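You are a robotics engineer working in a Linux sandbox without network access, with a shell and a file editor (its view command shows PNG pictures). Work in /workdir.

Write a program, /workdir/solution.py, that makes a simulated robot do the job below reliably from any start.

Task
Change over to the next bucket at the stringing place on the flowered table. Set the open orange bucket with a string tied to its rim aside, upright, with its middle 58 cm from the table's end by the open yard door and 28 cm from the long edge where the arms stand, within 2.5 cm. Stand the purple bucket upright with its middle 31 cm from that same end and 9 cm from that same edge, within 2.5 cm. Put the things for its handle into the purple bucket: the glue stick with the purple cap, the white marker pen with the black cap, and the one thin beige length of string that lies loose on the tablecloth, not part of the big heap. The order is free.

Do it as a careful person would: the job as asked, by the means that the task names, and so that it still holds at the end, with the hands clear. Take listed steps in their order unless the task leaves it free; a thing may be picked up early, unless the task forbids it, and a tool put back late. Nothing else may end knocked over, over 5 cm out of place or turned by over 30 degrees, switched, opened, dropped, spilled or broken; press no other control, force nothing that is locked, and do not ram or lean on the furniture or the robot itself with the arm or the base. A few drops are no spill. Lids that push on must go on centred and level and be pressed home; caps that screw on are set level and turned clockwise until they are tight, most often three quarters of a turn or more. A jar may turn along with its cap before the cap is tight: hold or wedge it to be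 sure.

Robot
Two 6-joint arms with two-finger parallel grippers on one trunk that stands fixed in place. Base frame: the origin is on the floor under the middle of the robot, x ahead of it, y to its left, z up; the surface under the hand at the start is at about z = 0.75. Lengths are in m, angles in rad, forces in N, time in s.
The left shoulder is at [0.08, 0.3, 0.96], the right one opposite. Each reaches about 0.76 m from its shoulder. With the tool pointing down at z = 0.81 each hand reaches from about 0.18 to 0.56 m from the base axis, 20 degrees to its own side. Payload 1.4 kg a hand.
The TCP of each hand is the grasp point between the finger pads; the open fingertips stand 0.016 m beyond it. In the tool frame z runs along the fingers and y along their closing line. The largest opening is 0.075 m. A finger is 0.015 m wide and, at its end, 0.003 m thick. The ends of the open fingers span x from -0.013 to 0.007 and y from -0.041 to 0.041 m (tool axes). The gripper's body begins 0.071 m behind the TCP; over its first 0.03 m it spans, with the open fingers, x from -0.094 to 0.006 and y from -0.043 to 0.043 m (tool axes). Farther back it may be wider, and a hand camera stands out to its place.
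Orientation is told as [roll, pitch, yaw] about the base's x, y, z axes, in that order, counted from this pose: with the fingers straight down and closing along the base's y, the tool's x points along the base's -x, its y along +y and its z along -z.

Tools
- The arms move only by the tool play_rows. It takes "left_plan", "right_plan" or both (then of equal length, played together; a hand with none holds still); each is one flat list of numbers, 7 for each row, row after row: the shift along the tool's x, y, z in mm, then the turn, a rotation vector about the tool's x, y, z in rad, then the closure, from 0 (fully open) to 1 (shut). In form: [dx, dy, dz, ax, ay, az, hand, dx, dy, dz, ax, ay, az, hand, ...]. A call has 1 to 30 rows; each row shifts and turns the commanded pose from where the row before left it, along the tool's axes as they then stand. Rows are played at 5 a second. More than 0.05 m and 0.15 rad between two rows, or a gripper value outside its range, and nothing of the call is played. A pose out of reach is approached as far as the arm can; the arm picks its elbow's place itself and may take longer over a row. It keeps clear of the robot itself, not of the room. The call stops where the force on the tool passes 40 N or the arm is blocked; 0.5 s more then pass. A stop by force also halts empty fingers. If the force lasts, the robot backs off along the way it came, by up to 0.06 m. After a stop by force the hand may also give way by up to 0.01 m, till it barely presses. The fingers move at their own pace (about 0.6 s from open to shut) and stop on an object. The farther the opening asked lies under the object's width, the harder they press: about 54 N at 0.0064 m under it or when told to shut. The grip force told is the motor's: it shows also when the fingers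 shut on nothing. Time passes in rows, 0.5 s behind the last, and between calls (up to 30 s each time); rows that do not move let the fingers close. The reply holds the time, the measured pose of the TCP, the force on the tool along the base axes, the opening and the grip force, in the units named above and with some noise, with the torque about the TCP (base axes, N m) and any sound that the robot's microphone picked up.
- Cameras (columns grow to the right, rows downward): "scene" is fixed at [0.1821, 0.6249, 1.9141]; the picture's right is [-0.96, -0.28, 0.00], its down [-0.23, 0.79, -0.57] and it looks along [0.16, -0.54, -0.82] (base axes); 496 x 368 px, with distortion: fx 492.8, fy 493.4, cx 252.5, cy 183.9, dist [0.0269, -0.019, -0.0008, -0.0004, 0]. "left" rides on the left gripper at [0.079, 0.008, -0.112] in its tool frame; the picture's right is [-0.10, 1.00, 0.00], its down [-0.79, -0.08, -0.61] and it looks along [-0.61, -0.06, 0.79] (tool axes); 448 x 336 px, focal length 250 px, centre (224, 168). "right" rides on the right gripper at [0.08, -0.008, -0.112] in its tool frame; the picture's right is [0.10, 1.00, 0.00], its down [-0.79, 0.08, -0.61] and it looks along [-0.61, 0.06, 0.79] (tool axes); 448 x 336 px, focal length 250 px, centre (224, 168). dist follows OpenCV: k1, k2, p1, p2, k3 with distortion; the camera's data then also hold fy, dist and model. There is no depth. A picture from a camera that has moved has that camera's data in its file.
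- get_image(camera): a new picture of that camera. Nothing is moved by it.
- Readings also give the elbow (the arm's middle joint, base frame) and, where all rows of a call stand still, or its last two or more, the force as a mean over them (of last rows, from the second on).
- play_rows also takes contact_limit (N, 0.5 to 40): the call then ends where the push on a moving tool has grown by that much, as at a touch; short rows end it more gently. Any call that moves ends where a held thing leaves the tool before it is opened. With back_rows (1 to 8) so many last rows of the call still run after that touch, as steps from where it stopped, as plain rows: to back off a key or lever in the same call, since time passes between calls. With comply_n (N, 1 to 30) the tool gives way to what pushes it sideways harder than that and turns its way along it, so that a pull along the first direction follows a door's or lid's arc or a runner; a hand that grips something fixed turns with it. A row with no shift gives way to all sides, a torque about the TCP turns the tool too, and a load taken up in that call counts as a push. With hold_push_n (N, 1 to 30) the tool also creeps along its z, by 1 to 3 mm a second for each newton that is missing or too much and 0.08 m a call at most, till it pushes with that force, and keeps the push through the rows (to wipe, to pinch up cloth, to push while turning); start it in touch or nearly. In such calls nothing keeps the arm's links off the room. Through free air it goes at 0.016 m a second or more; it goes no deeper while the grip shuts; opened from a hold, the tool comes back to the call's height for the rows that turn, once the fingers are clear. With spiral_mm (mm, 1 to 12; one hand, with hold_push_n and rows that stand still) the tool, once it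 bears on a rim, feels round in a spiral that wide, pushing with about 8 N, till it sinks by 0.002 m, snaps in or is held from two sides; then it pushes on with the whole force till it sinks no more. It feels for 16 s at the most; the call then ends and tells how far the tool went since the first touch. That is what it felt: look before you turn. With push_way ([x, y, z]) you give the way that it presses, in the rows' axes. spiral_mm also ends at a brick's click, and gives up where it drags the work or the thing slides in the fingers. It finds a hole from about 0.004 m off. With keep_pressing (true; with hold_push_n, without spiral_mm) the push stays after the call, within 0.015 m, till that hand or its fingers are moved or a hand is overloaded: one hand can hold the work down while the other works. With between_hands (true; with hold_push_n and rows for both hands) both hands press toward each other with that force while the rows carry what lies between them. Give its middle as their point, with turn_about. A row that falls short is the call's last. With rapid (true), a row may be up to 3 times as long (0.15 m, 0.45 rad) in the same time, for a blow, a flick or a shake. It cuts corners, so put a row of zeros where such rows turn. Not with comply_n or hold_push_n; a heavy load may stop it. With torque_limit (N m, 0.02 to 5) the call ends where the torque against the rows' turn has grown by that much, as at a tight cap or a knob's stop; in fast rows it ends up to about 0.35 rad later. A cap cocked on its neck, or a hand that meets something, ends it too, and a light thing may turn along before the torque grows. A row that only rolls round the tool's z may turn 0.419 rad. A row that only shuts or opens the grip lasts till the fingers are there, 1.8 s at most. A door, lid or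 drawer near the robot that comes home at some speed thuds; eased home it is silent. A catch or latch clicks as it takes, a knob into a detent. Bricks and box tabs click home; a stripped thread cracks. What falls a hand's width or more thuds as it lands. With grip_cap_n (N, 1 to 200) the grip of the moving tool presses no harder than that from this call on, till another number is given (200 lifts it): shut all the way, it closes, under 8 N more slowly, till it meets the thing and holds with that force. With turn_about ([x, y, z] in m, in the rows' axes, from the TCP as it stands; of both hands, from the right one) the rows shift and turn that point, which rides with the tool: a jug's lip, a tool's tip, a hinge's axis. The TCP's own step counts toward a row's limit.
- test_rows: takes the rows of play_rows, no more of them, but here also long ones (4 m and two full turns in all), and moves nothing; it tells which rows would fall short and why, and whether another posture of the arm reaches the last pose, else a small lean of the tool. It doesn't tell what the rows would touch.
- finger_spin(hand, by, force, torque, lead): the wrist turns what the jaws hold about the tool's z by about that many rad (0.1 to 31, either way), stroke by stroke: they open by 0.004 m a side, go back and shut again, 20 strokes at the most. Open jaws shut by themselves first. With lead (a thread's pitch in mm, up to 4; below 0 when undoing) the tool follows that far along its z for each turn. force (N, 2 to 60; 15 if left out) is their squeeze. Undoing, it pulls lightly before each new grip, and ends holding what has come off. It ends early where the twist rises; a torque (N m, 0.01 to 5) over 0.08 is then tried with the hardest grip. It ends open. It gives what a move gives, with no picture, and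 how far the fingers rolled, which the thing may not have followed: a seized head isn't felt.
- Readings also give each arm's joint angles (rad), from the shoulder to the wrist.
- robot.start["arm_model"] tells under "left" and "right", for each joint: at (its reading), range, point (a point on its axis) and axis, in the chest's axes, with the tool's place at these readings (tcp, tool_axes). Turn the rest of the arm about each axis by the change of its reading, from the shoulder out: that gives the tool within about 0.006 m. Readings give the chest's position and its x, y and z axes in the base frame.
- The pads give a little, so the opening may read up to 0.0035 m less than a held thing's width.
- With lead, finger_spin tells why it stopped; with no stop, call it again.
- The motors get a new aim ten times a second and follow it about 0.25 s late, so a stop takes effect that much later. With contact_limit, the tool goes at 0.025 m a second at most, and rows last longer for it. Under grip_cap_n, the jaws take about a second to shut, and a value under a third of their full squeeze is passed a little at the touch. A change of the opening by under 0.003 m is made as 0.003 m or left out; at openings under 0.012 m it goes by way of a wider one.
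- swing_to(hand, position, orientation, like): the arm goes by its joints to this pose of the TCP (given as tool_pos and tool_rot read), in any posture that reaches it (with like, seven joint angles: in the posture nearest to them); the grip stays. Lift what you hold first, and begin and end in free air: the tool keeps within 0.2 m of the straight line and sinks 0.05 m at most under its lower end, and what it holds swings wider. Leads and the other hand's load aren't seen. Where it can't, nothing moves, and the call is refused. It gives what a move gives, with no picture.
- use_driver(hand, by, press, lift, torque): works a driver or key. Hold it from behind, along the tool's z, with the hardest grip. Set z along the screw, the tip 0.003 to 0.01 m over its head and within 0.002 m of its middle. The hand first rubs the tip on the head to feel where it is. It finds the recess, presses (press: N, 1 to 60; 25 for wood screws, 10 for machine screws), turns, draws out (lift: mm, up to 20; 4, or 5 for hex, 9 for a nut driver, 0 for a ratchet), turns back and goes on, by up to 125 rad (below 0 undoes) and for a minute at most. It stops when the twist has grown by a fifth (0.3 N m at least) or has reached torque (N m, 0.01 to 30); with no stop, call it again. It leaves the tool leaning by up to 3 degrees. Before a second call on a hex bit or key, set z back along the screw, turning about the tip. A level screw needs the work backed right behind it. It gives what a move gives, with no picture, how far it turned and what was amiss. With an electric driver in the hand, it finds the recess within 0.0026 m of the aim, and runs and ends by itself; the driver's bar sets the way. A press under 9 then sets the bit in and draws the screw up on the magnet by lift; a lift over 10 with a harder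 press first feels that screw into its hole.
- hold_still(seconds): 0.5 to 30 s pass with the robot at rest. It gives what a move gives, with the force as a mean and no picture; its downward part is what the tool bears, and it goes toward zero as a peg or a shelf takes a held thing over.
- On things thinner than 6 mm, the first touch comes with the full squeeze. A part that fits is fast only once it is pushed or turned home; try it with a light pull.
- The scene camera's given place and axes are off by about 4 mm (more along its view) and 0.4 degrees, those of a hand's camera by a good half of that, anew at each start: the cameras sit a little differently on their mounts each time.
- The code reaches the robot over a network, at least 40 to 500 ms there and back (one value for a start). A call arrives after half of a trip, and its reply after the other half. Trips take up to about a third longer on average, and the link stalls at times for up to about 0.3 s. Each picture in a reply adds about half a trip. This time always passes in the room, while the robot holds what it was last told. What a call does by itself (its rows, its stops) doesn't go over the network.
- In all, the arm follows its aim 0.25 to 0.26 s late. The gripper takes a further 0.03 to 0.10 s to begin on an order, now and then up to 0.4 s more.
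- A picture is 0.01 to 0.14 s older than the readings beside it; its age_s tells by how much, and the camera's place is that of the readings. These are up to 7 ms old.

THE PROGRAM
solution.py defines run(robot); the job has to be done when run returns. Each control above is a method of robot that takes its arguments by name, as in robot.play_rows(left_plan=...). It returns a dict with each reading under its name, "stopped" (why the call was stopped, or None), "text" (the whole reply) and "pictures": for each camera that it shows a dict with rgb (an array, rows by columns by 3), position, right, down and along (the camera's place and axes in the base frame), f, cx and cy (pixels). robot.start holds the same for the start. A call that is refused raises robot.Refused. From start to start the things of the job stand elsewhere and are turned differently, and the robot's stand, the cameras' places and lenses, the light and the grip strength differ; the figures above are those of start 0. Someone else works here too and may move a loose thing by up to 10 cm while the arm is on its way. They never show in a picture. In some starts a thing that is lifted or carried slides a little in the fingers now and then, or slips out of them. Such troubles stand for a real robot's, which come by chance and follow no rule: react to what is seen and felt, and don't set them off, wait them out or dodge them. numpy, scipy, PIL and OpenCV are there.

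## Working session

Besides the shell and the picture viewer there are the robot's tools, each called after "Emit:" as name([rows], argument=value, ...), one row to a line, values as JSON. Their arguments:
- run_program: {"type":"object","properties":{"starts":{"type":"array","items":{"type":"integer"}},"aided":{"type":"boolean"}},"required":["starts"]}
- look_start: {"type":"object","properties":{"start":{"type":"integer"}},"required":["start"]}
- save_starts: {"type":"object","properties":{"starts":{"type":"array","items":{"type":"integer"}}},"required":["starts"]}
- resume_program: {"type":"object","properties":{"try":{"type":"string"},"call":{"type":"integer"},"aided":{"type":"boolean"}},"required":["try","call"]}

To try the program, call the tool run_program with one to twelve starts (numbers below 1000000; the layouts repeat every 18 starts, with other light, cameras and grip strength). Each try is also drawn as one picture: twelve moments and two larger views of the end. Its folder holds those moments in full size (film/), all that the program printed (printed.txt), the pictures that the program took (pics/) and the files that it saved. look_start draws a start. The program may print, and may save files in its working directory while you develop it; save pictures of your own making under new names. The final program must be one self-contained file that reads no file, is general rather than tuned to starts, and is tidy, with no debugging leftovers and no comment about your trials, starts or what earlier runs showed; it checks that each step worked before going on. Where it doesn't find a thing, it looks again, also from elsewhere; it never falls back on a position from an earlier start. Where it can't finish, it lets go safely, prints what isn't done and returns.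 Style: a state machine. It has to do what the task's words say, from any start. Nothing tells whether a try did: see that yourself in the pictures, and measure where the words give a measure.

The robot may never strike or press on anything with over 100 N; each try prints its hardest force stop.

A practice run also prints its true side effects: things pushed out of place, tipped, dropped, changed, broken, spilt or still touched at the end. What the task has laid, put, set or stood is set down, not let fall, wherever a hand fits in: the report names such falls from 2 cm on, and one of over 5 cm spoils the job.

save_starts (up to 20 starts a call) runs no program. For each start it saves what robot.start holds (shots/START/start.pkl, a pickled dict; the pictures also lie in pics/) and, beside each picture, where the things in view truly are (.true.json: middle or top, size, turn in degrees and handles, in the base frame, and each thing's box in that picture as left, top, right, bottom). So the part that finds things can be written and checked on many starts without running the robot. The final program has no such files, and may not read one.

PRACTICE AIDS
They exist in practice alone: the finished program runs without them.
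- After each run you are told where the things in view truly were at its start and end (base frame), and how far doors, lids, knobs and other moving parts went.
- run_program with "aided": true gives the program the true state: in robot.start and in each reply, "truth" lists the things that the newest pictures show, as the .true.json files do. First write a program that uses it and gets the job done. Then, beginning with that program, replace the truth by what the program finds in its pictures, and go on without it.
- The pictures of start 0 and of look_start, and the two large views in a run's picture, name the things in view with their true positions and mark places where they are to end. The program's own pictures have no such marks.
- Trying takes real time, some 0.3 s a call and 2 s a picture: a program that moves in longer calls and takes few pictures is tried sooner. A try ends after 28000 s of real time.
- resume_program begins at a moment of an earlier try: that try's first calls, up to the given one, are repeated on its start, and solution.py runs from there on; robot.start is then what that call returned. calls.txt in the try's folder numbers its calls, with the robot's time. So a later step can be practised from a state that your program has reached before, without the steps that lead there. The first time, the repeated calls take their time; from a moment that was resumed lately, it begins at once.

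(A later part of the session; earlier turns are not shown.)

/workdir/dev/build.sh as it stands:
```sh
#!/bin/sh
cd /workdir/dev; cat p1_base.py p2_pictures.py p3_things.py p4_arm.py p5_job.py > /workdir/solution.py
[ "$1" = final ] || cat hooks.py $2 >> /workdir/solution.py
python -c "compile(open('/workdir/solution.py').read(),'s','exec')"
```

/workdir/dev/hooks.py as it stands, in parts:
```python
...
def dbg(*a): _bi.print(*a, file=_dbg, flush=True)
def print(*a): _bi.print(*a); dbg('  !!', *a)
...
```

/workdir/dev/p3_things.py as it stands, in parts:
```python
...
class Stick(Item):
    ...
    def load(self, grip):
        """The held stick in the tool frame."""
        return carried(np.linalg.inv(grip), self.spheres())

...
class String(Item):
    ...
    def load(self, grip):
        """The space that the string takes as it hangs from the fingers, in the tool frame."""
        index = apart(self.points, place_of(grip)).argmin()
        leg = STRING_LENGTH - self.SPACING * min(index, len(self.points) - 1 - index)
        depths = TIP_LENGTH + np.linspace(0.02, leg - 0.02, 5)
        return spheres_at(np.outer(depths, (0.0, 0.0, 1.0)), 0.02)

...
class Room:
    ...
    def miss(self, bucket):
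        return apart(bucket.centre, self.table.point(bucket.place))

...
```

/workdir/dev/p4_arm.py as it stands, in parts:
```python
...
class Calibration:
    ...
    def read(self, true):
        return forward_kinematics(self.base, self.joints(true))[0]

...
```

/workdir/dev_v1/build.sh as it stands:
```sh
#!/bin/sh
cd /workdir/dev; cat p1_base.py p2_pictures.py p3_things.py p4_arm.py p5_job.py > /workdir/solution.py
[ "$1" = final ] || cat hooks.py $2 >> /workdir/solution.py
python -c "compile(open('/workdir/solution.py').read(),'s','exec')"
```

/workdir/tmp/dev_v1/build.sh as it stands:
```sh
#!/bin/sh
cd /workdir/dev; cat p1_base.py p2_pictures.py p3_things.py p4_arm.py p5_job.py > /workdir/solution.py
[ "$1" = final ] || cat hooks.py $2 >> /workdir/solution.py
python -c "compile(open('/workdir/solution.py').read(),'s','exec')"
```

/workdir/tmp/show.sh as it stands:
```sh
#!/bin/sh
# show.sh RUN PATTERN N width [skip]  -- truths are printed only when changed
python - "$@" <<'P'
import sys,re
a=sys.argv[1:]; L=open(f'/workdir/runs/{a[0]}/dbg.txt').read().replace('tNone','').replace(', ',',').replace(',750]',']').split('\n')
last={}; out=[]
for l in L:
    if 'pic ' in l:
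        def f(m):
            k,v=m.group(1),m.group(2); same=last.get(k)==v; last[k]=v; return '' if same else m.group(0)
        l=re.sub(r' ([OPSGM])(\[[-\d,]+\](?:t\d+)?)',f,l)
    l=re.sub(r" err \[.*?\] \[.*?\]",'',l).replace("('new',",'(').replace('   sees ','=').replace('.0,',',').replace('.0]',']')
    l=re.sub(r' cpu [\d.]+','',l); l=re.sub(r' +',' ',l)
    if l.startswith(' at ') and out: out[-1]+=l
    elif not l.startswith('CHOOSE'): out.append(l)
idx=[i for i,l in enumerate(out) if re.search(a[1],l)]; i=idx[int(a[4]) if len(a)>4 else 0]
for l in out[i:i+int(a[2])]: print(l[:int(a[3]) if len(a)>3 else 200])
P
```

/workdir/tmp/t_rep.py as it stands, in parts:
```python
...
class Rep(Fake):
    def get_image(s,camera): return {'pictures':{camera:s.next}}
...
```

Emit:
run_program(starts=[752,738,739,748,724,720], aided=true)

```text
start 752: the program ran to its end; ended at 427 s after 231 calls; force stops 0; side effects: none; picture: runs/059_start752/film.png
truly, at the start (base frame, m): paper bucket with a string middle [0.365, 0.01, 0.826], turned -66.0 degrees; work table top [0.55, -0.19, 0.75], turned -90.0 degrees; paper bucket middle [0.54, 0.05, 0.825], turned -90.0 degrees; glue stick middle [0.299, -0.176, 0.798], turned -173.0 degrees; marker pen middle [0.32, -0.13, 0.759], turned 0.0 degrees; stray string middle [0.337, 0.321, 0.751]; bundle string middle [0.395, -0.285, 0.78]; bundle string middle [0.397, -0.283, 0.78]; bundle string middle [0.397, -0.285, 0.779]; bundle string middle [0.398, -0.276, 0.78]; bundle string middle [0.405, -0.274, 0.781]; string offcut middle [0.451, -0.31, 0.791]; bundle string middle [0.401, -0.277, 0.779]; bundle string middle [0.393, -0.277, 0.779]; bundle string middle [0.401, -0.273, 0.78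]; bundle string middle [0.391, -0.282, 0.778]
truly, at the end (base frame, m): paper bucket with a string middle [0.528, -0.144, 0.826], turned -93.0 degrees; work table top [0.55, -0.19, 0.75], turned -90.0 degrees; paper bucket middle [0.343, 0.131, 0.825], turned -69.0 degrees; glue stick middle [0.334, 0.098, 0.808], turned -46.0 degrees; marker pen middle [0.343, 0.128, 0.781], turned -6.0 degrees; stray string middle [0.307, 0.134, 0.76]; string offcut middle [0.312, -0.403, 0.782]; long loose string middle [0.402, -0.414, 0.803]; string heap middle [0.404, -0.412, 0.773]; string offcut middle [0.326, -0.313, 0.766]; tumbler middle [0.34, -0.73, 0.796], turned -90.0 degrees; bundle string middle [0.395, -0.285, 0.78]; bundle string middle [0.391, -0.282, 0.778]; bundle string middle [0.397, -0.285, 0.779]; bundle string middle [0.397, -0.283, 0.78]; bundle string middle [0.393, -0.277, 0.779]
The job is done.

start 738: the program ran to its end; ended at 440 s after 197 calls; force stops 0; side effects: none; picture: runs/059_start738/film.png
truly, at the start (base frame, m): paper bucket with a string middle [0.4, -0.092, 0.826], turned -94.0 degrees; work table top [0.6, -0.29, 0.75], turned -90.0 degrees; paper bucket middle [0.59, -0.05, 0.825], turned -90.0 degrees; glue stick middle [0.374, -0.281, 0.798], turned 112.0 degrees; marker pen middle [0.37, -0.23, 0.759], turned 0.0 degrees; stray string middle [0.387, 0.221, 0.751]; bundle string middle [0.451, -0.373, 0.78]; bundle string middle [0.443, -0.377, 0.779]; bundle string middle [0.448, -0.376, 0.78]; bundle string middle [0.459, -0.366, 0.779]; bundle string middle [0.455, -0.374, 0.781]; bundle string middle [0.454, -0.372, 0.779]; string offcut middle [0.443, -0.326, 0.755]; bundle string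 middle [0.461, -0.368, 0.779]; bundle string middle [0.451, -0.377, 0.779]; bundle string middle [0.455, -0.371, 0.777]
truly, at the end (base frame, m): paper bucket with a string middle [0.586, -0.251, 0.826], turned -125.0 degrees; paper bucket middle [0.391, 0.027, 0.825], turned -69.0 degrees; glue stick middle [0.359, 0.047, 0.807], turned 170.0 degrees; marker pen middle [0.393, 0.027, 0.78], turned 102.0 degrees; stray string middle [0.37, 0.054, 0.759]; string offcut middle [0.362, -0.503, 0.782]; string offcut middle [0.376, -0.413, 0.766]; long loose string middle [0.452, -0.514, 0.803]; string heap middle [0.454, -0.512, 0.773]; bundle string middle [0.445, -0.385, 0.78]; bundle string middle [0.441, -0.382, 0.778]; bundle string middle [0.447, -0.385, 0.779]; bundle string middle [0.447, -0.383, 0.78]; bundle string middle [0.443, -0.377, 0.779]; bundle string middle [0.448, -0.376, 0.78]; bundle string middle [0.451, -0.377, 0.779]
The job is done.

start 739: the program ran to its end; ended at 392 s after 217 calls; force stops 0; side effects: none; picture: runs/059_start739/film.png
truly, at the start (base frame, m): paper bucket with a string middle [0.295, 0.01, 0.826], turned 177.0 degrees; work table top [0.5, -0.19, 0.75], turned -90.0 degrees; paper bucket middle [0.49, 0.05, 0.825], turned -90.0 degrees; glue stick middle [0.263, -0.231, 0.798], turned 174.0 degrees; marker pen middle [0.27, -0.13, 0.759], turned 0.0 degrees; stray string middle [0.287, 0.321, 0.751]; string offcut middle [0.401, -0.31, 0.791]; bundle string middle [0.355, -0.274, 0.781]; bundle string middle [0.359, -0.271, 0.779]; bundle string middle [0.361, -0.268, 0.779]; bundle string middle [0.351, -0.277, 0.779]; bundle string middle [0.351, -0.273, 0.78]; bundle string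 middle [0.347, -0.283, 0.78]; bundle string middle [0.359, -0.266, 0.779]; bundle string middle [0.364, -0.266, 0.777]; bundle string middle [0.353, -0.277, 0.778]
truly, at the end (base frame, m): paper bucket with a string middle [0.475, -0.143, 0.826], turned 145.0 degrees; paper bucket middle [0.294, 0.129, 0.825], turned -69.0 degrees; glue stick middle [0.283, 0.092, 0.807], turned -34.0 degrees; marker pen middle [0.295, 0.129, 0.78], turned 15.0 degrees; stray string middle [0.303, 0.148, 0.759]; string offcut middle [0.262, -0.403, 0.782]; long loose string middle [0.352, -0.414, 0.803]; string heap middle [0.354, -0.412, 0.773]; string offcut middle [0.276, -0.313, 0.766]; tumbler middle [0.29, -0.73, 0.796], turned -90.0 degrees; bundle string middle [0.345, -0.285, 0.78]; string offcut middle [0.401, -0.31, 0.791]; bundle string middle [0.347, -0.285, 0.779]; bundle string middle [0.341, -0.282, 0.778]; bundle string middle [0.347, -0.283, 0.78]; bundle string middle [0.343, -0.277, 0.779]
The job is done.

start 748: the program ran to its end; ended at 389 s after 219 calls; force stops 1, the hardest at 40 N; side effects: none; picture: runs/059_start748/film.png
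truly, at the start (base frame, m): paper bucket with a string middle [0.315, 0.01, 0.826], turned -66.0 degrees; work table top [0.5, -0.19, 0.75], turned -90.0 degrees; paper bucket middle [0.49, 0.05, 0.825], turned -90.0 degrees; glue stick middle [0.218, -0.2, 0.798], turned 66.0 degrees; marker pen middle [0.281, -0.129, 0.759], turned 180.0 degrees; stray string middle [0.287, 0.321, 0.751]; string offcut middle [0.401, -0.31, 0.791]; bundle string middle [0.355, -0.274, 0.781]; bundle string middle [0.359, -0.271, 0.779]; bundle string middle [0.361, -0.268, 0.779]; bundle string middle [0.351, -0.277, 0.779]; bundle string middle [0.359, -0.266, 0.779]; bundle string middle [0.351, -0.273, 0.78]; bundle string middle [0.364, -0.266, 0.777]; bundle string middle [0.347, -0.283, 0.78]; bundle string middle [0.353, -0.277, 0.778]
truly, at the end (base frame, m): paper bucket with a string middle [0.484, -0.141, 0.826], turned -106.0 degrees; work table top [0.5, -0.19, 0.75], turned -90.0 degrees; paper bucket middle [0.292, 0.134, 0.825], turned -68.0 degrees; glue stick middle [0.266, 0.103, 0.807], turned 114.0 degrees; marker pen middle [0.293, 0.134, 0.781], turned -174.0 degrees; stray string middle [0.297, 0.152, 0.76]; string offcut middle [0.262, -0.403, 0.782]; long loose string middle [0.352, -0.414, 0.803]; string heap middle [0.354, -0.412, 0.773]; tumbler middle [0.29, -0.73, 0.796], turned -90.0 degrees; bundle string middle [0.345, -0.285, 0.78]; bundle string middle [0.347, -0.285, 0.779]; bundle string middle [0.347, -0.283, 0.78]; bundle string middle [0.341, -0.282, 0.778]; bundle string middle [0.343, -0.277, 0.779]; bundle string middle [0.348, -0.276, 0.78]
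The job is done.

start 724: the program ran to its end; ended at 540 s after 241 calls; force stops 0; side effects: none; picture: runs/059_start724/film.png
truly, at the start (base frame, m): paper bucket with a string middle [0.415, 0.01, 0.826], turned -66.0 degrees; work table top [0.6, -0.19, 0.75], turned -90.0 degrees; paper bucket middle [0.59, 0.05, 0.825], turned -90.0 degrees; glue stick middle [0.379, -0.171, 0.798], turned -123.0 degrees; marker pen middle [0.37, -0.13, 0.759], turned 0.0 degrees; stray string middle [0.387, 0.321, 0.751]; bundle string middle [0.445, -0.285, 0.78]; bundle string middle [0.441, -0.282, 0.778]; bundle string middle [0.447, -0.283, 0.78]; bundle string middle [0.443, -0.277, 0.779]; bundle string middle [0.447, -0.285, 0.779]; bundle string middle [0.448, -0.276, 0.78]; bundle string middle [0.451, -0.277, 0.779]; bundle string middle [0.451, -0.273, 0.78]; string offcut middle [0.376, -0.313, 0.766]; bundle string middle [0.449, -0.276, 0.777]
truly, at the end (base frame, m): paper bucket with a string middle [0.579, -0.131, 0.826], turned -88.0 degrees; paper bucket middle [0.392, 0.132, 0.825], turned -92.0 degrees; glue stick middle [0.39, 0.112, 0.807], turned 20.0 degrees; marker pen middle [0.396, 0.137, 0.782], turned 147.0 degrees; stray string middle [0.382, 0.156, 0.759]; string offcut middle [0.362, -0.403, 0.782]; long loose string middle [0.452, -0.414, 0.803]; string heap middle [0.454, -0.412, 0.773]; string offcut middle [0.376, -0.313, 0.766]; tumbler middle [0.39, -0.73, 0.796], turned -90.0 degrees; bundle string middle [0.445, -0.285, 0.78]; bundle string middle [0.441, -0.282, 0.778]; bundle string middle [0.447, -0.285, 0.779]; bundle string middle [0.447, -0.283, 0.78]; bundle string middle [0.443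, -0.277, 0.779]; bundle string middle [0.448, -0.276, 0.78]
CARRY_ITEM: the left arm was stopped: stopped in row 6 (left hand): the held thing left the tool; the commanded pose is now the measured one
The job is done.

start 720: the program ran to its end; ended at 1086 s after 367 calls; force stops 0; side effects: bucket work tipped; picture: runs/059_start720/film.png
truly, at the start (base frame, m): paper bucket with a string middle [0.4, -0.092, 0.826], turned -94.0 degrees; work table top [0.6, -0.29, 0.75], turned -90.0 degrees; paper bucket middle [0.59, -0.05, 0.825], turned -90.0 degrees; glue stick middle [0.374, -0.281, 0.798], turned 112.0 degrees; marker pen middle [0.37, -0.23, 0.759], turned 0.0 degrees; stray string middle [0.387, 0.221, 0.751]; bundle string middle [0.451, -0.373, 0.78]; bundle string middle [0.443, -0.377, 0.779]; bundle string middle [0.448, -0.376, 0.78]; bundle string middle [0.459, -0.366, 0.779]; string offcut middle [0.443, -0.326, 0.755]; bundle string middle [0.455, -0.374, 0.781]; bundle string middle [0.454, -0.372, 0.779]; bundle string middle [0.461, -0.368, 0.779]; bundle string middle [0.451, -0.377, 0.779]; bundle string middle [0.455, -0.371, 0.777]
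truly, at the end (base frame, m): paper bucket with a string middle [0.487, -0.288, 0.83], turned -22.0 degrees; work table top [0.6, -0.29, 0.75], turned -90.0 degrees; paper bucket middle [0.383, 0.024, 0.825], turned -75.0 degrees; marker pen middle [0.469, -0.216, 0.759], turned -7.0 degrees; string offcut middle [0.361, -0.503, 0.781]; long loose string middle [0.453, -0.515, 0.803]; string offcut middle [0.389, -0.411, 0.761]; string heap middle [0.455, -0.513, 0.773]; bundle string middle [0.46, -0.394, 0.779]; bundle string middle [0.462, -0.395, 0.78]; bundle string middle [0.46, -0.391, 0.778]; bundle string middle [0.461, -0.39, 0.78]; bundle string middle [0.465, -0.39, 0.779]; bundle string middle [0.465, -0.386, 0.779]; bundle string middle [0.467, -0.382, 0.779]; bundle string middle [0.468, -0.38, 0.778]
SET_BUCKET_DOWN: the orange bucket is not seen standing on the table
FIND_ITEM: the marker pen is not seen on the table
CARRY_ITEM: the glue stick can not be set into the bucket as it is held
FIND_ITEM: the marker pen is not seen on the table
Not done: the marker pen is not in the purple bucket.
```

View /workdir/runs/059_start720/film.png

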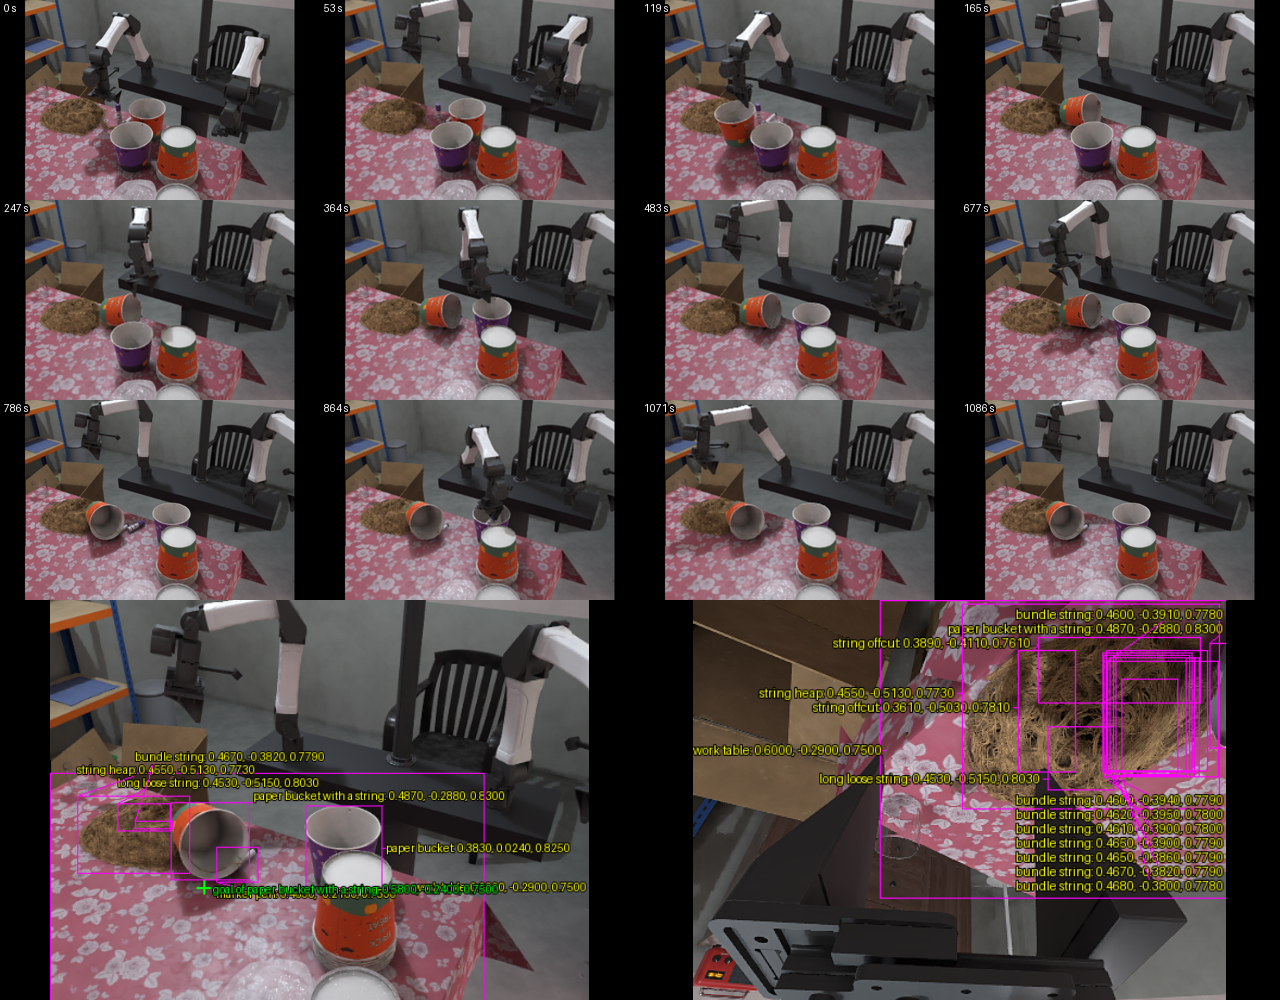

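```bash
cd /workdir && grep -c SHORT runs/059_*/dbg.txt; sh tmp/show.sh 059_start720 'REACH_BUCKET' 110 210
```

```text
runs/059_start720/dbg.txt:0
runs/059_start724/dbg.txt:0
runs/059_start738/dbg.txt:1
runs/059_start739/dbg.txt:0
runs/059_start748/dbg.txt:0
runs/059_start752/dbg.txt:0
REACH_BUCKET orange bucket t 58.8
 pic 6 scene
=po| pic 7 right at [336,-130,948] [-59.8,0,11.2] ([0,0,0],0.1)
=op| O[410,-94] P[599,-53] S[390,201] M[382,-232,759] G[386,-281,798]
 plan 0.09 right ([336,-128,887],[-59.6,-0,11]) ([508,-242,887],[-83.7,-0,11])
GRIP_BUCKET orange bucket t 92.0
 feel -4 at [337,-127,883] 42/2.0 29/1.4 18/3.0 8/1.6 4/1.8 1/2.3 -4/2.3
 gap 0.0034
CARRY_BUCKET orange bucket t 112.5
 gap 0.0034
SET_BUCKET_DOWN orange bucket t 118.8
 feel 0 at [511,-242,887] 16/0.3 10/2.1 5/1.1 2/1.6 0/2.3 0/2.8
 pic 8 right O[567,-245,892]t13 at [505,-243,936] [-83.7,-0.1,9.6] ([-1,0,-2],0.1)
=| pic 9 right O[406,-245,834]t73 P[589,-48,825]t0 G[311,-260,762]t90 M[373,-197,760]t127 at [569,-217,992] [134.5,-14.8,-0.6] ([-1,1,-1],0.2)
=| pic 10 right M[373,-197,760]t126 at [544,-295,971] [45.4,24.1,0.3] ([0,0,0],0.2)
=p| pic 11 scene
=p| pic 12 right at [338,-249,1006] [-0,24.5,0.2] ([0,-1,0],0.1)
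=p| pic 13 right at [527,-342,1010] [30.4,25.2,-0.8] ([0,1,0],0.1)
=p| pic 14 right at [531,-377,984] [104.4,-14.7,-0.6] ([0,0,0],0.1)
=| pic 15 right at [370,-187,1005] [30,24.4,-0.6] ([1,-1,0],0.2)
=p| pic 16 right at [498,-408,1008] [-0.1,25.3,-0.1] ([0,1,0],0.2)
=| pic 17 right at [507,-139,1010] [14.9,25.4,0.2] ([0,-1,0],0.1)
=p| pic 18 right at [378,-216,979] [119.5,-14.6,0.1] ([1,0,0],0.1)
=| pic 19 right at [383,-374,979] [105.2,-14.9,0.5] ([0,2,-1],0.2)
=| pic 20 right at [365,-65,980] [150,-14.8,0.3] ([1,-1,-1],0.2)
=| pic 21 right at [445,-485,988] [-44.6,15.1,-0.3] ([1,0,0],0.2)
=| pic 22 right at [444,-95,1001] [59.1,24,0] ([1,-1,-1],0.2)
=p| pic 23 right at [520,-468,1010] [-29.6,25.4,0.6] ([0,1,0],0.2)
=| pic 24 left at [517,171,1008] [-29.6,24.7,0.1] ([-1,0,0],0.2)
=p| pic 25 right at [391,-539,982] [73.9,-14.5,-0.8] ([0,0,1],0.1)
=| pic 26 left at [393,102,981] [74.7,-14.5,-0.6] ([1,1,0],0.1)
=| pic 27 left at [443,307,986] [-44.8,15.2,-0.5] ([0,-3,0],0.2)
=| pic 28 left at [493,233,1008] [-0.1,24.7,-0.2] ([-1,0,0],0.1)
=p| pic 29 left at [383,263,980] [104.6,-14.4,-0.1] ([0,0,0],0.1)
=| O[586,-243] P[596,-50] S[390,201] M[382,-232,759] G[386,-281,798]
 !! SET_BUCKET_DOWN: the orange bucket is not seen standing on the table
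RECOVER orange bucket t 324.1
 pic 30 scene
=p| O[586,-243] P[601,-49] S[390,201] M[382,-232,759] G[386,-281,798]
REACH_BUCKET purple bucket t 332.5
 pic 31 scene
=p| pic 32 right at [522,-78,950] [-65.1,0.1,11] ([0,-2,0],0.2)
=p| O[586,-243] P[600,-50] S[390,201] M[382,-232,759] G[386,-281,798]
 plan 0.09 right ([523,-76,887],[-65.2,-0,11]) ([335,-22,887],[-46,-0,11])
GRIP_BUCKET purple bucket t 342.8
 feel 1 at [525,-75,888] 44/1.1 30/0.2 19/1.1 8/1.4 7/1.9 2/1.2 1/1.3
 gap 0.0034
CARRY_BUCKET purple bucket t 357.9
 gap 0.0034
SET_BUCKET_DOWN purple bucket t 363.9
 feel -1 at [336,-21,886] 21/1.7 10/1.7 6/0.7 2/0.5 -1/2.5 -1/5.4
 pic 33 right P[388,30,825]t0 at [335,-23,942] [-46.1,-0.2,10.3] NOREG
=p| O[586,-243] P[399,28] S[390,201] M[382,-232,759] G[386,-281,798]
FIND_ITEM loose string t 375.5
 pic 34 left at [394,229,951] [89.8,-14.4,-0.2] ([0,1,0],0.1)
=| pic 35 scene
=p| O[586,-243] P[401,27] S[389,200] M[382,-232,759] G[386,-281,798]
REACH_ITEM loose string t 385.3
 pic 36 left at [358,220,869] [-23.5,0.7,-0.2] ([0,-1,0],0.1)
=| O[586,-243] P[401,27] S[389,200] M[382,-232,759] G[386,-281,798]
 plan 1.74 left ([357,221,766],[-24.3,-0,0])
GRIP_ITEM loose string t 403.4
 feel 1 at [357,221,767] 25/2.3 13/1.1 8/1.3 4/2.9 1/2.5 1/5.5
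 press 5.3 -> 10.2 friction 1.3 [358,222,767]
 pic 37 left S[344,232,841] at [356,222,911] [-24.4,-0.5,0.1] ([0,0,0],0.1)
=| gap 0.0
CARRY_ITEM loose string t 424.7
 pic 38 left S[399,29,1029] at [402,30,1098] [-21.8,26.7,-7.3] ([1,0,-1],0.4)
=p| plan 0.27 left ([397,26,1094],[19.7,4.5,-24.1]) ([350,9,796],[20.9,-10,0])
 gap 0.0
STOW_ITEM loose string t 439.5
 feel -4 at [351,8,792] 25/1.8 13/0.5 9/2.3 4/2.0 0/1.5 -4/1.3
CHECK_ITEM loose string t 459.9
 pic 39 left P[383,24,825]t0 S[341,20,760] at [370,21,951] [-149.5,-14.3,-0.8] ([-1,0,-1],0.2)
=p|CHOOSE loose string t 473.8
FIND_ITEM marker pen t 473.8
 pic 40 right at [374,-261,960] [-90.1,-14.4,0.6] ([0,-1,1],0.3)
=| pic 41 right at [376,-276,956] [74.8,5.5,0.1] ([0,1,0],0.2)
=| pic 42 scene
=p| pic 43 right at [367,-264,982] [-104.7,-14.6,0.7] ([-1,-1,0],0.1)
=| pic 44 right at [337,-248,1005] [-0.6,24.2,0.3] ([0,0,0],0.1)
=p| pic 45 right at [336,-137,1002] [44.7,5.5,-0.3] ([0,0,0],0.0)
=p| pic 46 right at [388,-374,976] [90.4,-14.4,0.5] ([0,2,0],0.2)
=| pic 47 right at [456,-170,987] [45,14.7,-0.6] ([0,-1,-1],0.2)
=p| pic 48 right at [531,-370,982] [104.8,-14.6,-0.6] ([0,3,-1],0.2)
=| pic 49 right at [528,-345,1002] [30.3,24.3,-0] ([0,-1,0],0.1)
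=| pic 50 right at [389,-31,981] [89.8,15,0.6] NOREG
=p| pic 51 right at [397,-538,977] [75.1,-14.3,0.2] ([1,1,0],0.1)
=| pic 52 right at [504,-142,1007] [15.5,24.7,-0.5] ([0,-2,0],0.2)
=| pic 53 right at [490,-112,1008] [75,24.8,-0.9] ([1,-1,-1],0.1)
=p| pic 54 right at [498,-407,1002] [0.3,24.5,0.4] ([0,0,0],0.2)
=| pic 55 right at [447,-484,987] [-44.3,15.4,0.6] ([1,0,0],0.2)
=| pic 56 left at [516,172,1011] [-29.4,25.1,0.2] ([0,0,1],0.2)
=p| pic 57 right at [517,-472,1009] [-30.1,25.2,0.6] ([-1,-1,0],0.2)
=| pic 58 left at [381,267,983] [105.2,-14.5,-0.9] ([0,1,1],0.1)
=| pic 59 left at [444,312,988] [-44.3,15.4,-0] ([0,-1,0],0.1)
=p| pic 60 left at [493,232,1008] [0.4,24.9,-0.3] ([-1,0,0],0.1)
=| O[586,-243] P[394,28] S- M- G[386,-281,798]
 !! FIND_ITEM: the marker pen is not seen on the table
RECOVER marker pen t 660.4
 pic 61 scene
=p| O[586,-243] P[395,22] S- M- G[386,-281,798]
FIND_ITEM glue stick t 667.9
 pic 62 right at [374,-309,971] [-104.6,-14.2,1.1] ([0,-1,1],0.3)
=| pic 63 scene
=p| pic 64 right at [572,-267,953] [-104.5,-14.7,0.7] ([-1,-1,-1],0.2)
=| pic 65 right at [574,-220,972] [134.7,-14,0.3] ([-1,2,-1],0.2)
=| O[586,-243] P[395,22] S- M- G[323,-253,762]
REACH_ITEM glue stick t 699.6
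 CATCHUP [10,5,9] 3.4
```

```bash
cd /workdir && python - <<'P'
import pickle,cv2,numpy as np
L=pickle.load(open('runs/059_start720/log.pkl','rb'))['log']
ims=[cv2.resize(L[i]['pic']['rgb'][...,::-1],None,fx=1.5,fy=1.5,interpolation=cv2.INTER_CUBIC) for i in (7,8)]
M=pickle.load(open('runs/052_start720/log.pkl','rb'))['log']
ims2=[cv2.resize(M[i]['pic']['rgb'][...,::-1],None,fx=1.5,fy=1.5,interpolation=cv2.INTER_CUBIC) for i in (7,8)]
cv2.imwrite('tmp/v.png',np.vstack([np.hstack(ims),np.hstack(ims2)]))
for i in (7,8): print([t for t in L[i]['truth'] if 'with a string' in t['name']], {k:v for k,v in L[i]['state'].items() if k.startswith('right_f')})
print([t for t in M[8]['truth'] if 'with a string' in t['name']], {k:v for k,v in M[8]['state'].items() if k.startswith('right_f')})
P
sh tmp/show.sh 052_start720 'REACH_BUCKET' 13 210; ls runs/059_start720/film; grep SHORT -B5 -A3 runs/059_start738/dbg.txt | cut -c1-250
```

```text
[{'name': 'paper bucket with a string', 'centre': [0.4, -0.092, 0.826], 'size': [0.171, 0.173, 0.151], 'yaw': -94.0, 'tilt': 0, 'foot_top_z': [0.75, 0.901]}] {'right_force': [-0.7, -1.4, 0.7], 'right_finger_gap': 0.044, 'right_finger_force': 0.0}
[{'name': 'paper bucket with a string', 'centre': [0.567, -0.245, 0.892], 'size': [0.171, 0.173, 0.151], 'yaw': -121.0, 'tilt': 13, 'foot_top_z': [0.791, 0.993]}] {'right_force': [-3.9, -0.3, -2.6], 'right_finger_gap': 0.0446, 'right_finger_force': 0.2}
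[{'name': 'paper bucket with a string', 'centre': [0.577, -0.239, 0.826], 'size': [0.171, 0.173, 0.151], 'yaw': -119.0, 'tilt': 0, 'foot_top_z': [0.75, 0.901]}] {'right_force': [0.4, -0.7, -2.1], 'right_finger_gap': 0.0443, 'right_finger_force': 0.1}
REACH_BUCKET orange bucket t 59.6
 pic 6 scene
=po| pic 7 right at [336,-130,948] [-59.4,0,11.5] ([0,0,0],0.1)
=op| O[410,-94] P[598,-53] S[390,200] M[386,-282,798] G[382,-233,759]
 plan 0.09 right ([336,-128,887],[-59.6,-0,11]) ([508,-242,887],[-83.7,-0,11])
GRIP_BUCKET orange bucket t 86.3
 feel -4 at [335,-127,883] 42/1.9 30/2.7 19/1.0 8/2.5 4/2.7 0/2.2 -4/2.5
 gap 0.0031
CARRY_BUCKET orange bucket t 106.4
 gap 0.0031
SET_BUCKET_DOWN orange bucket t 113.9
 feel -2 at [512,-242,885] 16/1.7 11/1.0 6/1.6 2/1.4 0/2.6 -2/4.9 -2/9.8
 pic 8 right O[577,-239,826]t0 at [505,-242,936] [-83.7,0,9.9] ([-1,0,-2],0.1)
00_0s.png
01_53s.png
02_119s.png
03_165s.png
04_247s.png
05_364s.png
06_483s.png
07_677s.png
08_786s.png
09_864s.png
10_1071s.png
11_1086s.png
   gap 0.0154
STOW_ITEM marker pen t 401.9
   play 159 right off [2, 4, 17] 1.3 aim [396, -12, 823] [98.4, -5.0, -1.1] 
   feel 7 at [416, -12, 839] 23/1.2 14/0.2 9/0.3 7/2.6 7/4.3 7/5.6
   press 5.6 -> 5.6 friction 0.3 [416, -12, 839]
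  SHORT right hand out of reach, approached as far as the arm can: row 11 (row 11: joint 4 at its end (1 is at the shoulder); short by 0.011 m and 0.0 rad)
   play 161 right off [-1, 0, -20] 0.6 aim [397, -9, 953] [98.7, -4.8, -1.5] 
CHECK_ITEM marker pen t 418.1
   CATCHUP [-1, 0, -20] 0.6
```

View /workdir/tmp/v.png

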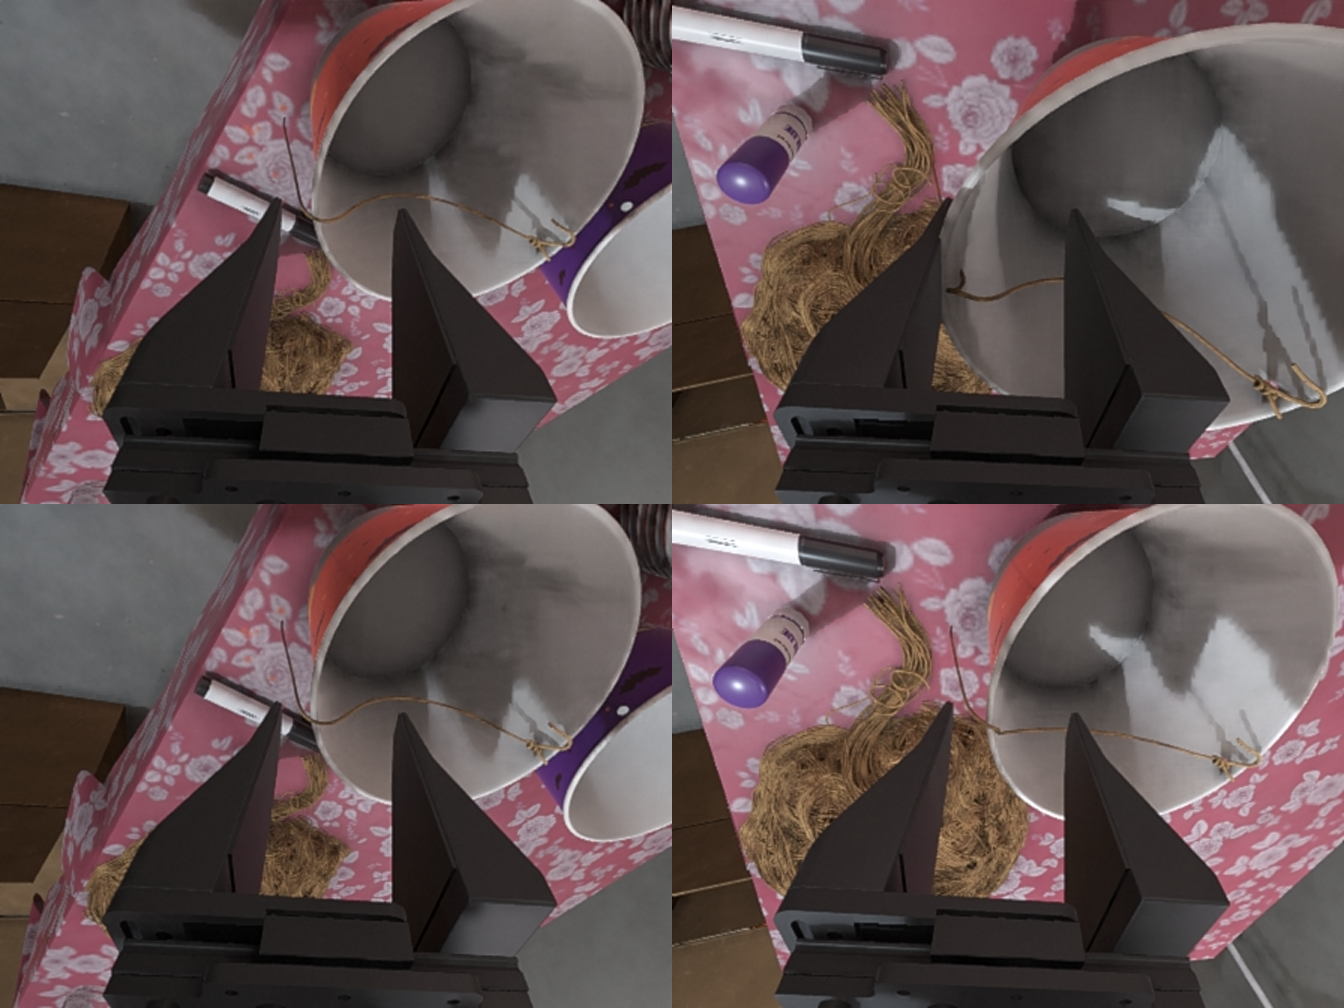

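```bash
cd /workdir && awk '$2>117 && $2<135' runs/059_start720/calls.txt; cat > solution.py <<'P'
import numpy as np, cv2
from scipy.spatial.transform import Rotation
def run(robot):
    S={'r':robot.start}; ims=[]
    def say(tag):
        r=S['r']; p=robot.get_image(camera='right'); ims.append(p['pictures']['right']['rgb'][...,::-1])
        t=[(t['centre'],t['tilt'],t['yaw']) for t in p['truth'] if 'with a string' in t['name']]
        print(tag,r['right_tool_pos'],r['right_force'],r['right_finger_gap'],t)
        cv2.imwrite('x.png',np.vstack([np.hstack((ims+[ims[0]*0]*9)[i:i+3]) for i in (0,3,6)]))
    def mv(d,gap,n=3):
        R=Rotation.from_euler('xyz',S['r']['right_tool_rot']).as_matrix()@np.diag([-1,1,-1])
        S['r']=robot.play_rows(right_plan=(list(R.T@np.array(d,float)/n)+[0,0,0,1-gap/0.075])*n)
    say('start')
    mv((0,0,-55),0.044,5); say('down')
    mv((0,0,0),0.075); say('wide')
    mv((0,0,0),0.015); say('narrow')
    mv((0,0,0),0.044); say('open')
    mv((0,0,30),0.044); say('up30')
    mv((0,0,30),0.044); say('up60')
P
```

```text
37 118.8 s play_rows
38 120.3 s play_rows
39 121.5 s play_rows
40 122.9 s play_rows
41 124.1 s play_rows
42 125.3 s play_rows
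43 126.4 s play_rows
44 127.7 s play_rows
45 129.6 s play_rows
46 131.6 s play_rows
47 132.1 s get_image
```

```bash
cd /workdir && grep -n "def threads" -A22 dev/p2_pictures.py; grep -n "def hit" -A8 dev/p2_pictures.py;  grep -n "def rays" -A10 dev/p2_pictures.py; grep -n "def circles" -A45 dev/p2_pictures.py
```

```text
164:    def threads(self):
165-        """Pixels on thin beige lines over the cloth or over white."""
166-        blue = smooth(self.blue, 1.2)
167-        xx, xy, yy = (cv2.Sobel(blue, cv2.CV_32F, *order) / 4 for order in ((2, 0), (1, 1), (0, 2)))
168-        ridge = (xx + yy) / 2 + np.hypot((xx - yy) / 2, xy) - np.hypot(*np.gradient(blue)) / 2
169-        noise = np.median(np.abs(xx[self.valid]))
170-        labels = ndimage.label(ridge > max(0.009, 3 * noise), np.ones((3, 3)))[0]
171-        strong = np.unique(labels[ridge > max(0.018, 6 * noise)])
172-        broad = cv2.medianBlur(np.uint8(np.clip(128 + 200 * self.blue, 0, 255)), 13)
173-        plain = cv2.erode(np.uint8((np.abs(broad - 128.0) < 34) & self.valid), np.ones((9, 9))) > 0
174-        return np.isin(labels, strong[strong > 0]) & plain
175-
176-    def dark_lines(self, area):
177-        """Pixels of the area on thin dark lines of some length, with an even ground beside them."""
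178-        filled = cv2.morphologyEx(self.light, cv2.MORPH_CLOSE, np.ones((5, 5)))
179-        even = cv2.morphologyEx(filled, cv2.MORPH_GRADIENT, np.ones((7, 7))) < 0.25
180-        labels = ndimage.label((filled - self.light > 0.08) & even & area, np.ones((3, 3)))[0]
181-        spans = [np.hypot(*labels[box].shape) for box in ndimage.find_objects(labels)]
182-        return np.isin(labels, 1 + np.flatnonzero(np.greater(spans, 18)))
183-
184-    def circles(self, radius, z):
185-        """Centre and clarity of each level white circle of this size and height, the best first."""
186-        grid = WORK_AREA
99:    def hit(self, rays, z):
100-        """Where the rays meet a level plane."""
101-        return self.eye + rays * ((z - self.eye[2]) / np.minimum(rays[..., 2:], -1e-3))
102-
103-    def sample(self, image, points):
104-        """The image's values where these points show; 0 outside the picture."""
105-        pixels = np.moveaxis(self.project(points)[..., ::-1], -1, 0)
106-        return ndimage.map_coordinates(np.float32(image), pixels, order=1)
107-
94:    def rays(self, pixels=None):
95-        if pixels is None:
96-            pixels = np.moveaxis(np.indices(self.valid.shape)[::-1], 0, -1)
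97-        return at_height(pixels, 1.0) @ (axes_of(self.camera) @ np.linalg.inv(self.lens)).T
98-
99-    def hit(self, rays, z):
100-        """Where the rays meet a level plane."""
101-        return self.eye + rays * ((z - self.eye[2]) / np.minimum(rays[..., 2:], -1e-3))
102-
103-    def sample(self, image, points):
104-        """The image's values where these points show; 0 outside the picture."""
184:    def circles(self, radius, z):
185-        """Centre and clarity of each level white circle of this size and height, the best first."""
186-        grid = WORK_AREA
187-        seen = np.float32(self.top_view(self.steep(0.3), grid, z) > 0.99)
188-        seen = cv2.erode(seen, np.ones((5, 5)))
189-        slopes = np.gradient(smooth(self.top_view(self.light - self.red, grid, z), 0.7))
190-        strength = seen / np.sqrt(slopes[0]**2 + slopes[1]**2 + 0.05**2)
191-        colourless = ramp(self.red, 0.3, 0.18) * ramp(np.abs(self.blue), 0.3, 0.18)
192-        white = self.top_view(colourless, grid, z)
193-        size = int(radius / grid.pitch) + 4
194-        offsets = np.mgrid[-size:size + 1, -size:size + 1] * grid.pitch
195-        beyond = np.hypot(*offsets) - radius
196-
197-        def mean(image, weights, total):
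198-            return cv2.filter2D(np.float32(image), -1, weights / total.sum(),
199-                                borderType=cv2.BORDER_CONSTANT)
200-
201-        ring, disc = np.exp(-0.5 * (beyond / 0.0015)**2), np.float32(beyond < -0.004)
202-        edge = -sum(mean(slope * strength, ring * offset / radius, ring)
203-                    for slope, offset in zip(slopes, offsets))
204-        scores = edge / np.maximum(mean(seen, ring, ring), 0.55)
205-        scores *= mean(white * seen, disc, disc) > 0.75 * mean(seen, disc, disc)
206-        circles = []
207-        while scores.max() > 0.4 and (peak := peak_of(scores)) is not None:
208-            circles.append((grid.points(peak), scores.max()))
209-            cv2.circle(scores, tuple(int(v) for v in peak[::-1]), int(1.5 * size), 0.0, -1)
210-        return circles
211-
212-
213-class ClothMap:
214-    """The tablecloth's pattern from above, as the scene camera has seen it."""
215-
216-    PATCH = 12
217-
218-    def __init__(self):
219-        self.pattern = np.zeros(WORK_AREA.shape, np.float32)
220-        self.known = np.zeros(WORK_AREA.shape, bool)
221-
222-    def add(self, picture, hidden):
223-        fresh = ~self.known
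224-        self.pattern[fresh] = picture.top_view(picture.red, WORK_AREA)[fresh]
225-        self.known |= picture.top_view(picture.steep(0.4) & ~hidden, WORK_AREA) > 0.99
226-
227-    def matches(self, picture, usable, search, stride):
228-        """Pairs of places: where patches of the picture seem to lie, and where they do lie."""
229-        half, wide = self.PATCH, self.PATCH + search
```

Emit:
resume_program(try="059_start720", call=46, aided=true)

```text
start 720: the program ran to its end; ended at 148 s after 13 calls; force stops 0; side effects: none; picture: runs/060_start720/film.png
truly, at the start (base frame, m): paper bucket with a string middle [0.4, -0.092, 0.826], turned -94.0 degrees; work table top [0.6, -0.29, 0.75], turned -90.0 degrees; paper bucket middle [0.59, -0.05, 0.825], turned -90.0 degrees; glue stick middle [0.374, -0.281, 0.798], turned 112.0 degrees; marker pen middle [0.37, -0.23, 0.759], turned 0.0 degrees; stray string middle [0.387, 0.221, 0.751]; bundle string middle [0.451, -0.373, 0.78]; bundle string middle [0.443, -0.377, 0.779]; bundle string middle [0.448, -0.376, 0.78]; bundle string middle [0.459, -0.366, 0.779]; string offcut middle [0.443, -0.326, 0.755]; bundle string middle [0.455, -0.374, 0.781]; bundle string middle [0.454, -0.372, 0.779]; bundle string middle [0.461, -0.368, 0.779]; bundle string middle [0.451, -0.377, 0.779]; bundle string middle [0.455, -0.371, 0.777]
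truly, at the end (base frame, m): paper bucket with a string middle [0.643, -0.208, 0.826], turned -68.0 degrees; work table top [0.6, -0.29, 0.75], turned -90.0 degrees; paper bucket middle [0.592, -0.046, 0.825], turned -87.0 degrees; glue stick middle [0.374, -0.281, 0.798], turned 112.0 degrees; marker pen middle [0.37, -0.23, 0.759], turned 0.0 degrees; stray string middle [0.387, 0.221, 0.751]; string offcut middle [0.461, -0.307, 0.757]; handle string middle [0.638, -0.241, 0.797]; bundle string middle [0.459, -0.366, 0.779]; bundle string middle [0.464, -0.366, 0.777]; bundle string middle [0.461, -0.368, 0.779]; bundle string middle [0.46, -0.367, 0.777]; string offcut middle [0.443, -0.326, 0.755]; bundle string middle [0.459, -0.371, 0.779]; bundle string middle [0.455, -0.374, 0.781]; bundle string middle [0.451, -0.373, 0.78]
start [0.498, -0.2422, 0.9375] [-4.1, 0.1, -3.0] 0.0446 [([0.567, -0.245, 0.892], 13, -121.0)]
down [0.5007, -0.2417, 0.8969] [1.2, 0.5, 1.0] 0.0446 [([0.571, -0.244, 0.852], 14, -120.0)]
wide [0.5009, -0.2415, 0.8954] [-0.2, 0.0, 1.7] 0.075 [([0.556, -0.246, 0.847], 14, -120.0)]
narrow [0.502, -0.2411, 0.8948] [-0.6, -0.1, 1.3] 0.0146 [([0.643, -0.208, 0.826], 0, -68.0)]
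open [0.502, -0.2413, 0.8947] [-0.6, -0.5, -0.5] 0.0437 [([0.643, -0.208, 0.826], 0, -68.0)]
up30 [0.5003, -0.2409, 0.9143] [-0.8, 0.7, -3.3] 0.0437 [([0.643, -0.208, 0.826], 0, -68.0)]
up60 [0.5005, -0.241, 0.9426] [1.0, -0.2, -2.1] 0.0437 [([0.643, -0.208, 0.826], 0, -68.0)]
```

```bash
cd /workdir && python - <<'P'
s=open('solution.py').read().split("    say('start')")[0]
s+='''    say('start')
    mv((0,0,-45),0.044,4); say('down')
    for i in range(4): mv((0,0,-6),0.044,1); say('down')
    mv((0,0,0),0.012); say('narrow')
    mv((0,0,0),0.044); say('open')
    mv((0,0,60),0.044,4); say('up60')
'''
open('solution.py','w').write(s)
P
```

```text
(no output)
```

Emit:
resume_program(try="059_start720", call=46, aided=true)

```text
start 720: the program ran to its end; ended at 151 s after 17 calls; force stops 0; side effects: none; picture: runs/061_start720/film.png
truly, at the start (base frame, m): paper bucket with a string middle [0.4, -0.092, 0.826], turned -94.0 degrees; work table top [0.6, -0.29, 0.75], turned -90.0 degrees; paper bucket middle [0.59, -0.05, 0.825], turned -90.0 degrees; glue stick middle [0.374, -0.281, 0.798], turned 112.0 degrees; marker pen middle [0.37, -0.23, 0.759], turned 0.0 degrees; stray string middle [0.387, 0.221, 0.751]; bundle string middle [0.451, -0.373, 0.78]; bundle string middle [0.443, -0.377, 0.779]; bundle string middle [0.448, -0.376, 0.78]; bundle string middle [0.459, -0.366, 0.779]; string offcut middle [0.443, -0.326, 0.755]; bundle string middle [0.455, -0.374, 0.781]; bundle string middle [0.454, -0.372, 0.779]; bundle string middle [0.461, -0.368, 0.779]; bundle string middle [0.451, -0.377, 0.779]; bundle string middle [0.455, -0.371, 0.777]
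truly, at the end (base frame, m): paper bucket with a string middle [0.596, -0.244, 0.826], turned -121.0 degrees; work table top [0.6, -0.29, 0.75], turned -90.0 degrees; paper bucket middle [0.59, -0.05, 0.825], turned -90.0 degrees; glue stick middle [0.374, -0.281, 0.798], turned 112.0 degrees; marker pen middle [0.37, -0.23, 0.759], turned 0.0 degrees; stray string middle [0.387, 0.221, 0.751]; handle string middle [0.551, -0.268, 0.854]; string offcut middle [0.461, -0.307, 0.757]; bundle string middle [0.459, -0.366, 0.779]; bundle string middle [0.464, -0.366, 0.777]; string offcut middle [0.443, -0.326, 0.755]; bundle string middle [0.461, -0.368, 0.779]; bundle string middle [0.46, -0.367, 0.777]; bundle string middle [0.459, -0.371, 0.779]; bundle string middle [0.455, -0.374, 0.781]; bundle string middle [0.455, -0.371, 0.777]
start [0.498, -0.2422, 0.9375] [-4.1, 0.1, -3.0] 0.0446 [([0.567, -0.245, 0.892], 13, -121.0)]
down [0.5016, -0.2414, 0.9065] [1.0, 0.4, 1.4] 0.0446 [([0.572, -0.244, 0.863], 15, -120.0)]
down [0.5005, -0.2422, 0.8991] [-5.4, 0.1, 1.0] 0.0446 [([0.571, -0.244, 0.855], 15, -120.0)]
down [0.5011, -0.2415, 0.8944] [-0.3, -0.2, 0.7] 0.0446 [([0.572, -0.244, 0.851], 15, -120.0)]
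down [0.5012, -0.2412, 0.8883] [-0.3, 0.9, 1.7] 0.0446 [([0.572, -0.244, 0.844], 14, -120.0)]
down [0.501, -0.2412, 0.8837] [0.1, -0.5, 3.1] 0.0446 [([0.572, -0.243, 0.84], 14, -120.0)]
narrow [0.5013, -0.2414, 0.8813] [0.9, 0.0, 1.4] 0.0124 [([0.6, -0.232, 0.844], 21, -111.0)]
open [0.5012, -0.2411, 0.8812] [-3.3, -0.2, 1.9] 0.0446 [([0.611, -0.235, 0.84], 14, -115.0)]
up60 [0.5006, -0.2415, 0.93] [-0.3, -0.2, -2.0] 0.0446 [([0.596, -0.244, 0.826], 0, -121.0)]
```

```bash
cd /workdir && sh dev/build.sh final && sed -n 1,25p tmp/corner.py && cat > tmp/tied.py <<'P'
exec(open('tmp/corner.py').read().split("if __name__")[0])
P
grep -h -A3 "^SET_BUCKET_DOWN" runs/0[345]*/dbg.txt | grep -c feel; python - <<'P'
import glob,re
n=0;miss=[]
for f in sorted(glob.glob('/workdir/runs/0[345]*/dbg.txt')):
    for m in re.finditer(r'SET_BUCKET_DOWN (\w)\w+ bucket.*?sees (\w*)\|',open(f).read(),re.S):
        n+=1
        if m[1] not in m[2]: miss.append(f.split('/')[-2])
print(n,miss)
P
ls runs/*/log.pkl | wc -l
```

```text
exec(open('tmp/lib.py').read())
def truth_of(L):
    T={t['name']:t for t in L['start']['truth'] if t['name'].startswith('paper bucket') and t.get('tilt')!=180}
    return np.array(T['paper bucket']['centre']), np.array(T['paper bucket with a string']['centre'])
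def survey(L, detail=False):
    r=Room(); out=[]
    for e in L['log']:
        if e['tag']!='SURVEY': break
        p=log_pic(e); before=r.table.edges.copy(); r.study(p)
        if detail:
            new=r.table.edges-before; s=[]
            for ax in (0,1):
                pts=WORK_AREA.points(np.argwhere(new[ax]>0.1)); w=new[ax][new[ax]>0.1]
                v,b=np.histogram(pts[:,ax],600,(-.6,.6),weights=w); v=ndimage.gaussian_filter1d(v,1.)
                pk=[i for i in np.argsort(-v)[:40] if 0<i<599 and v[i]>=v[i-1] and v[i]>=v[i+1] and v[i]>2][:3]
                s.append([(int(round(1000*b[i]+1)),round(v[i]*WORK_AREA.pitch,3)) for i in pk])
            print(e['cam'],mm(p.eye),s,mm(r.table.corner),round(np.degrees(r.table.yaw),1),'O',mm(r.orange.centre),'P',mm(r.purple.centre))
    return r
if __name__=='__main__':
    for d in sys.argv[1:]:
        L=pickle.load(open(f'runs/{d}/log.pkl','rb')); P,O=truth_of(L); print(d,'true corner',mm(P+(-0.29,0.39,0)),'P',mm(P),'O',mm(O)); survey(L,True)
126
126 ['032_start582', '034_start564', '051_start726', '059_start720']
146
```

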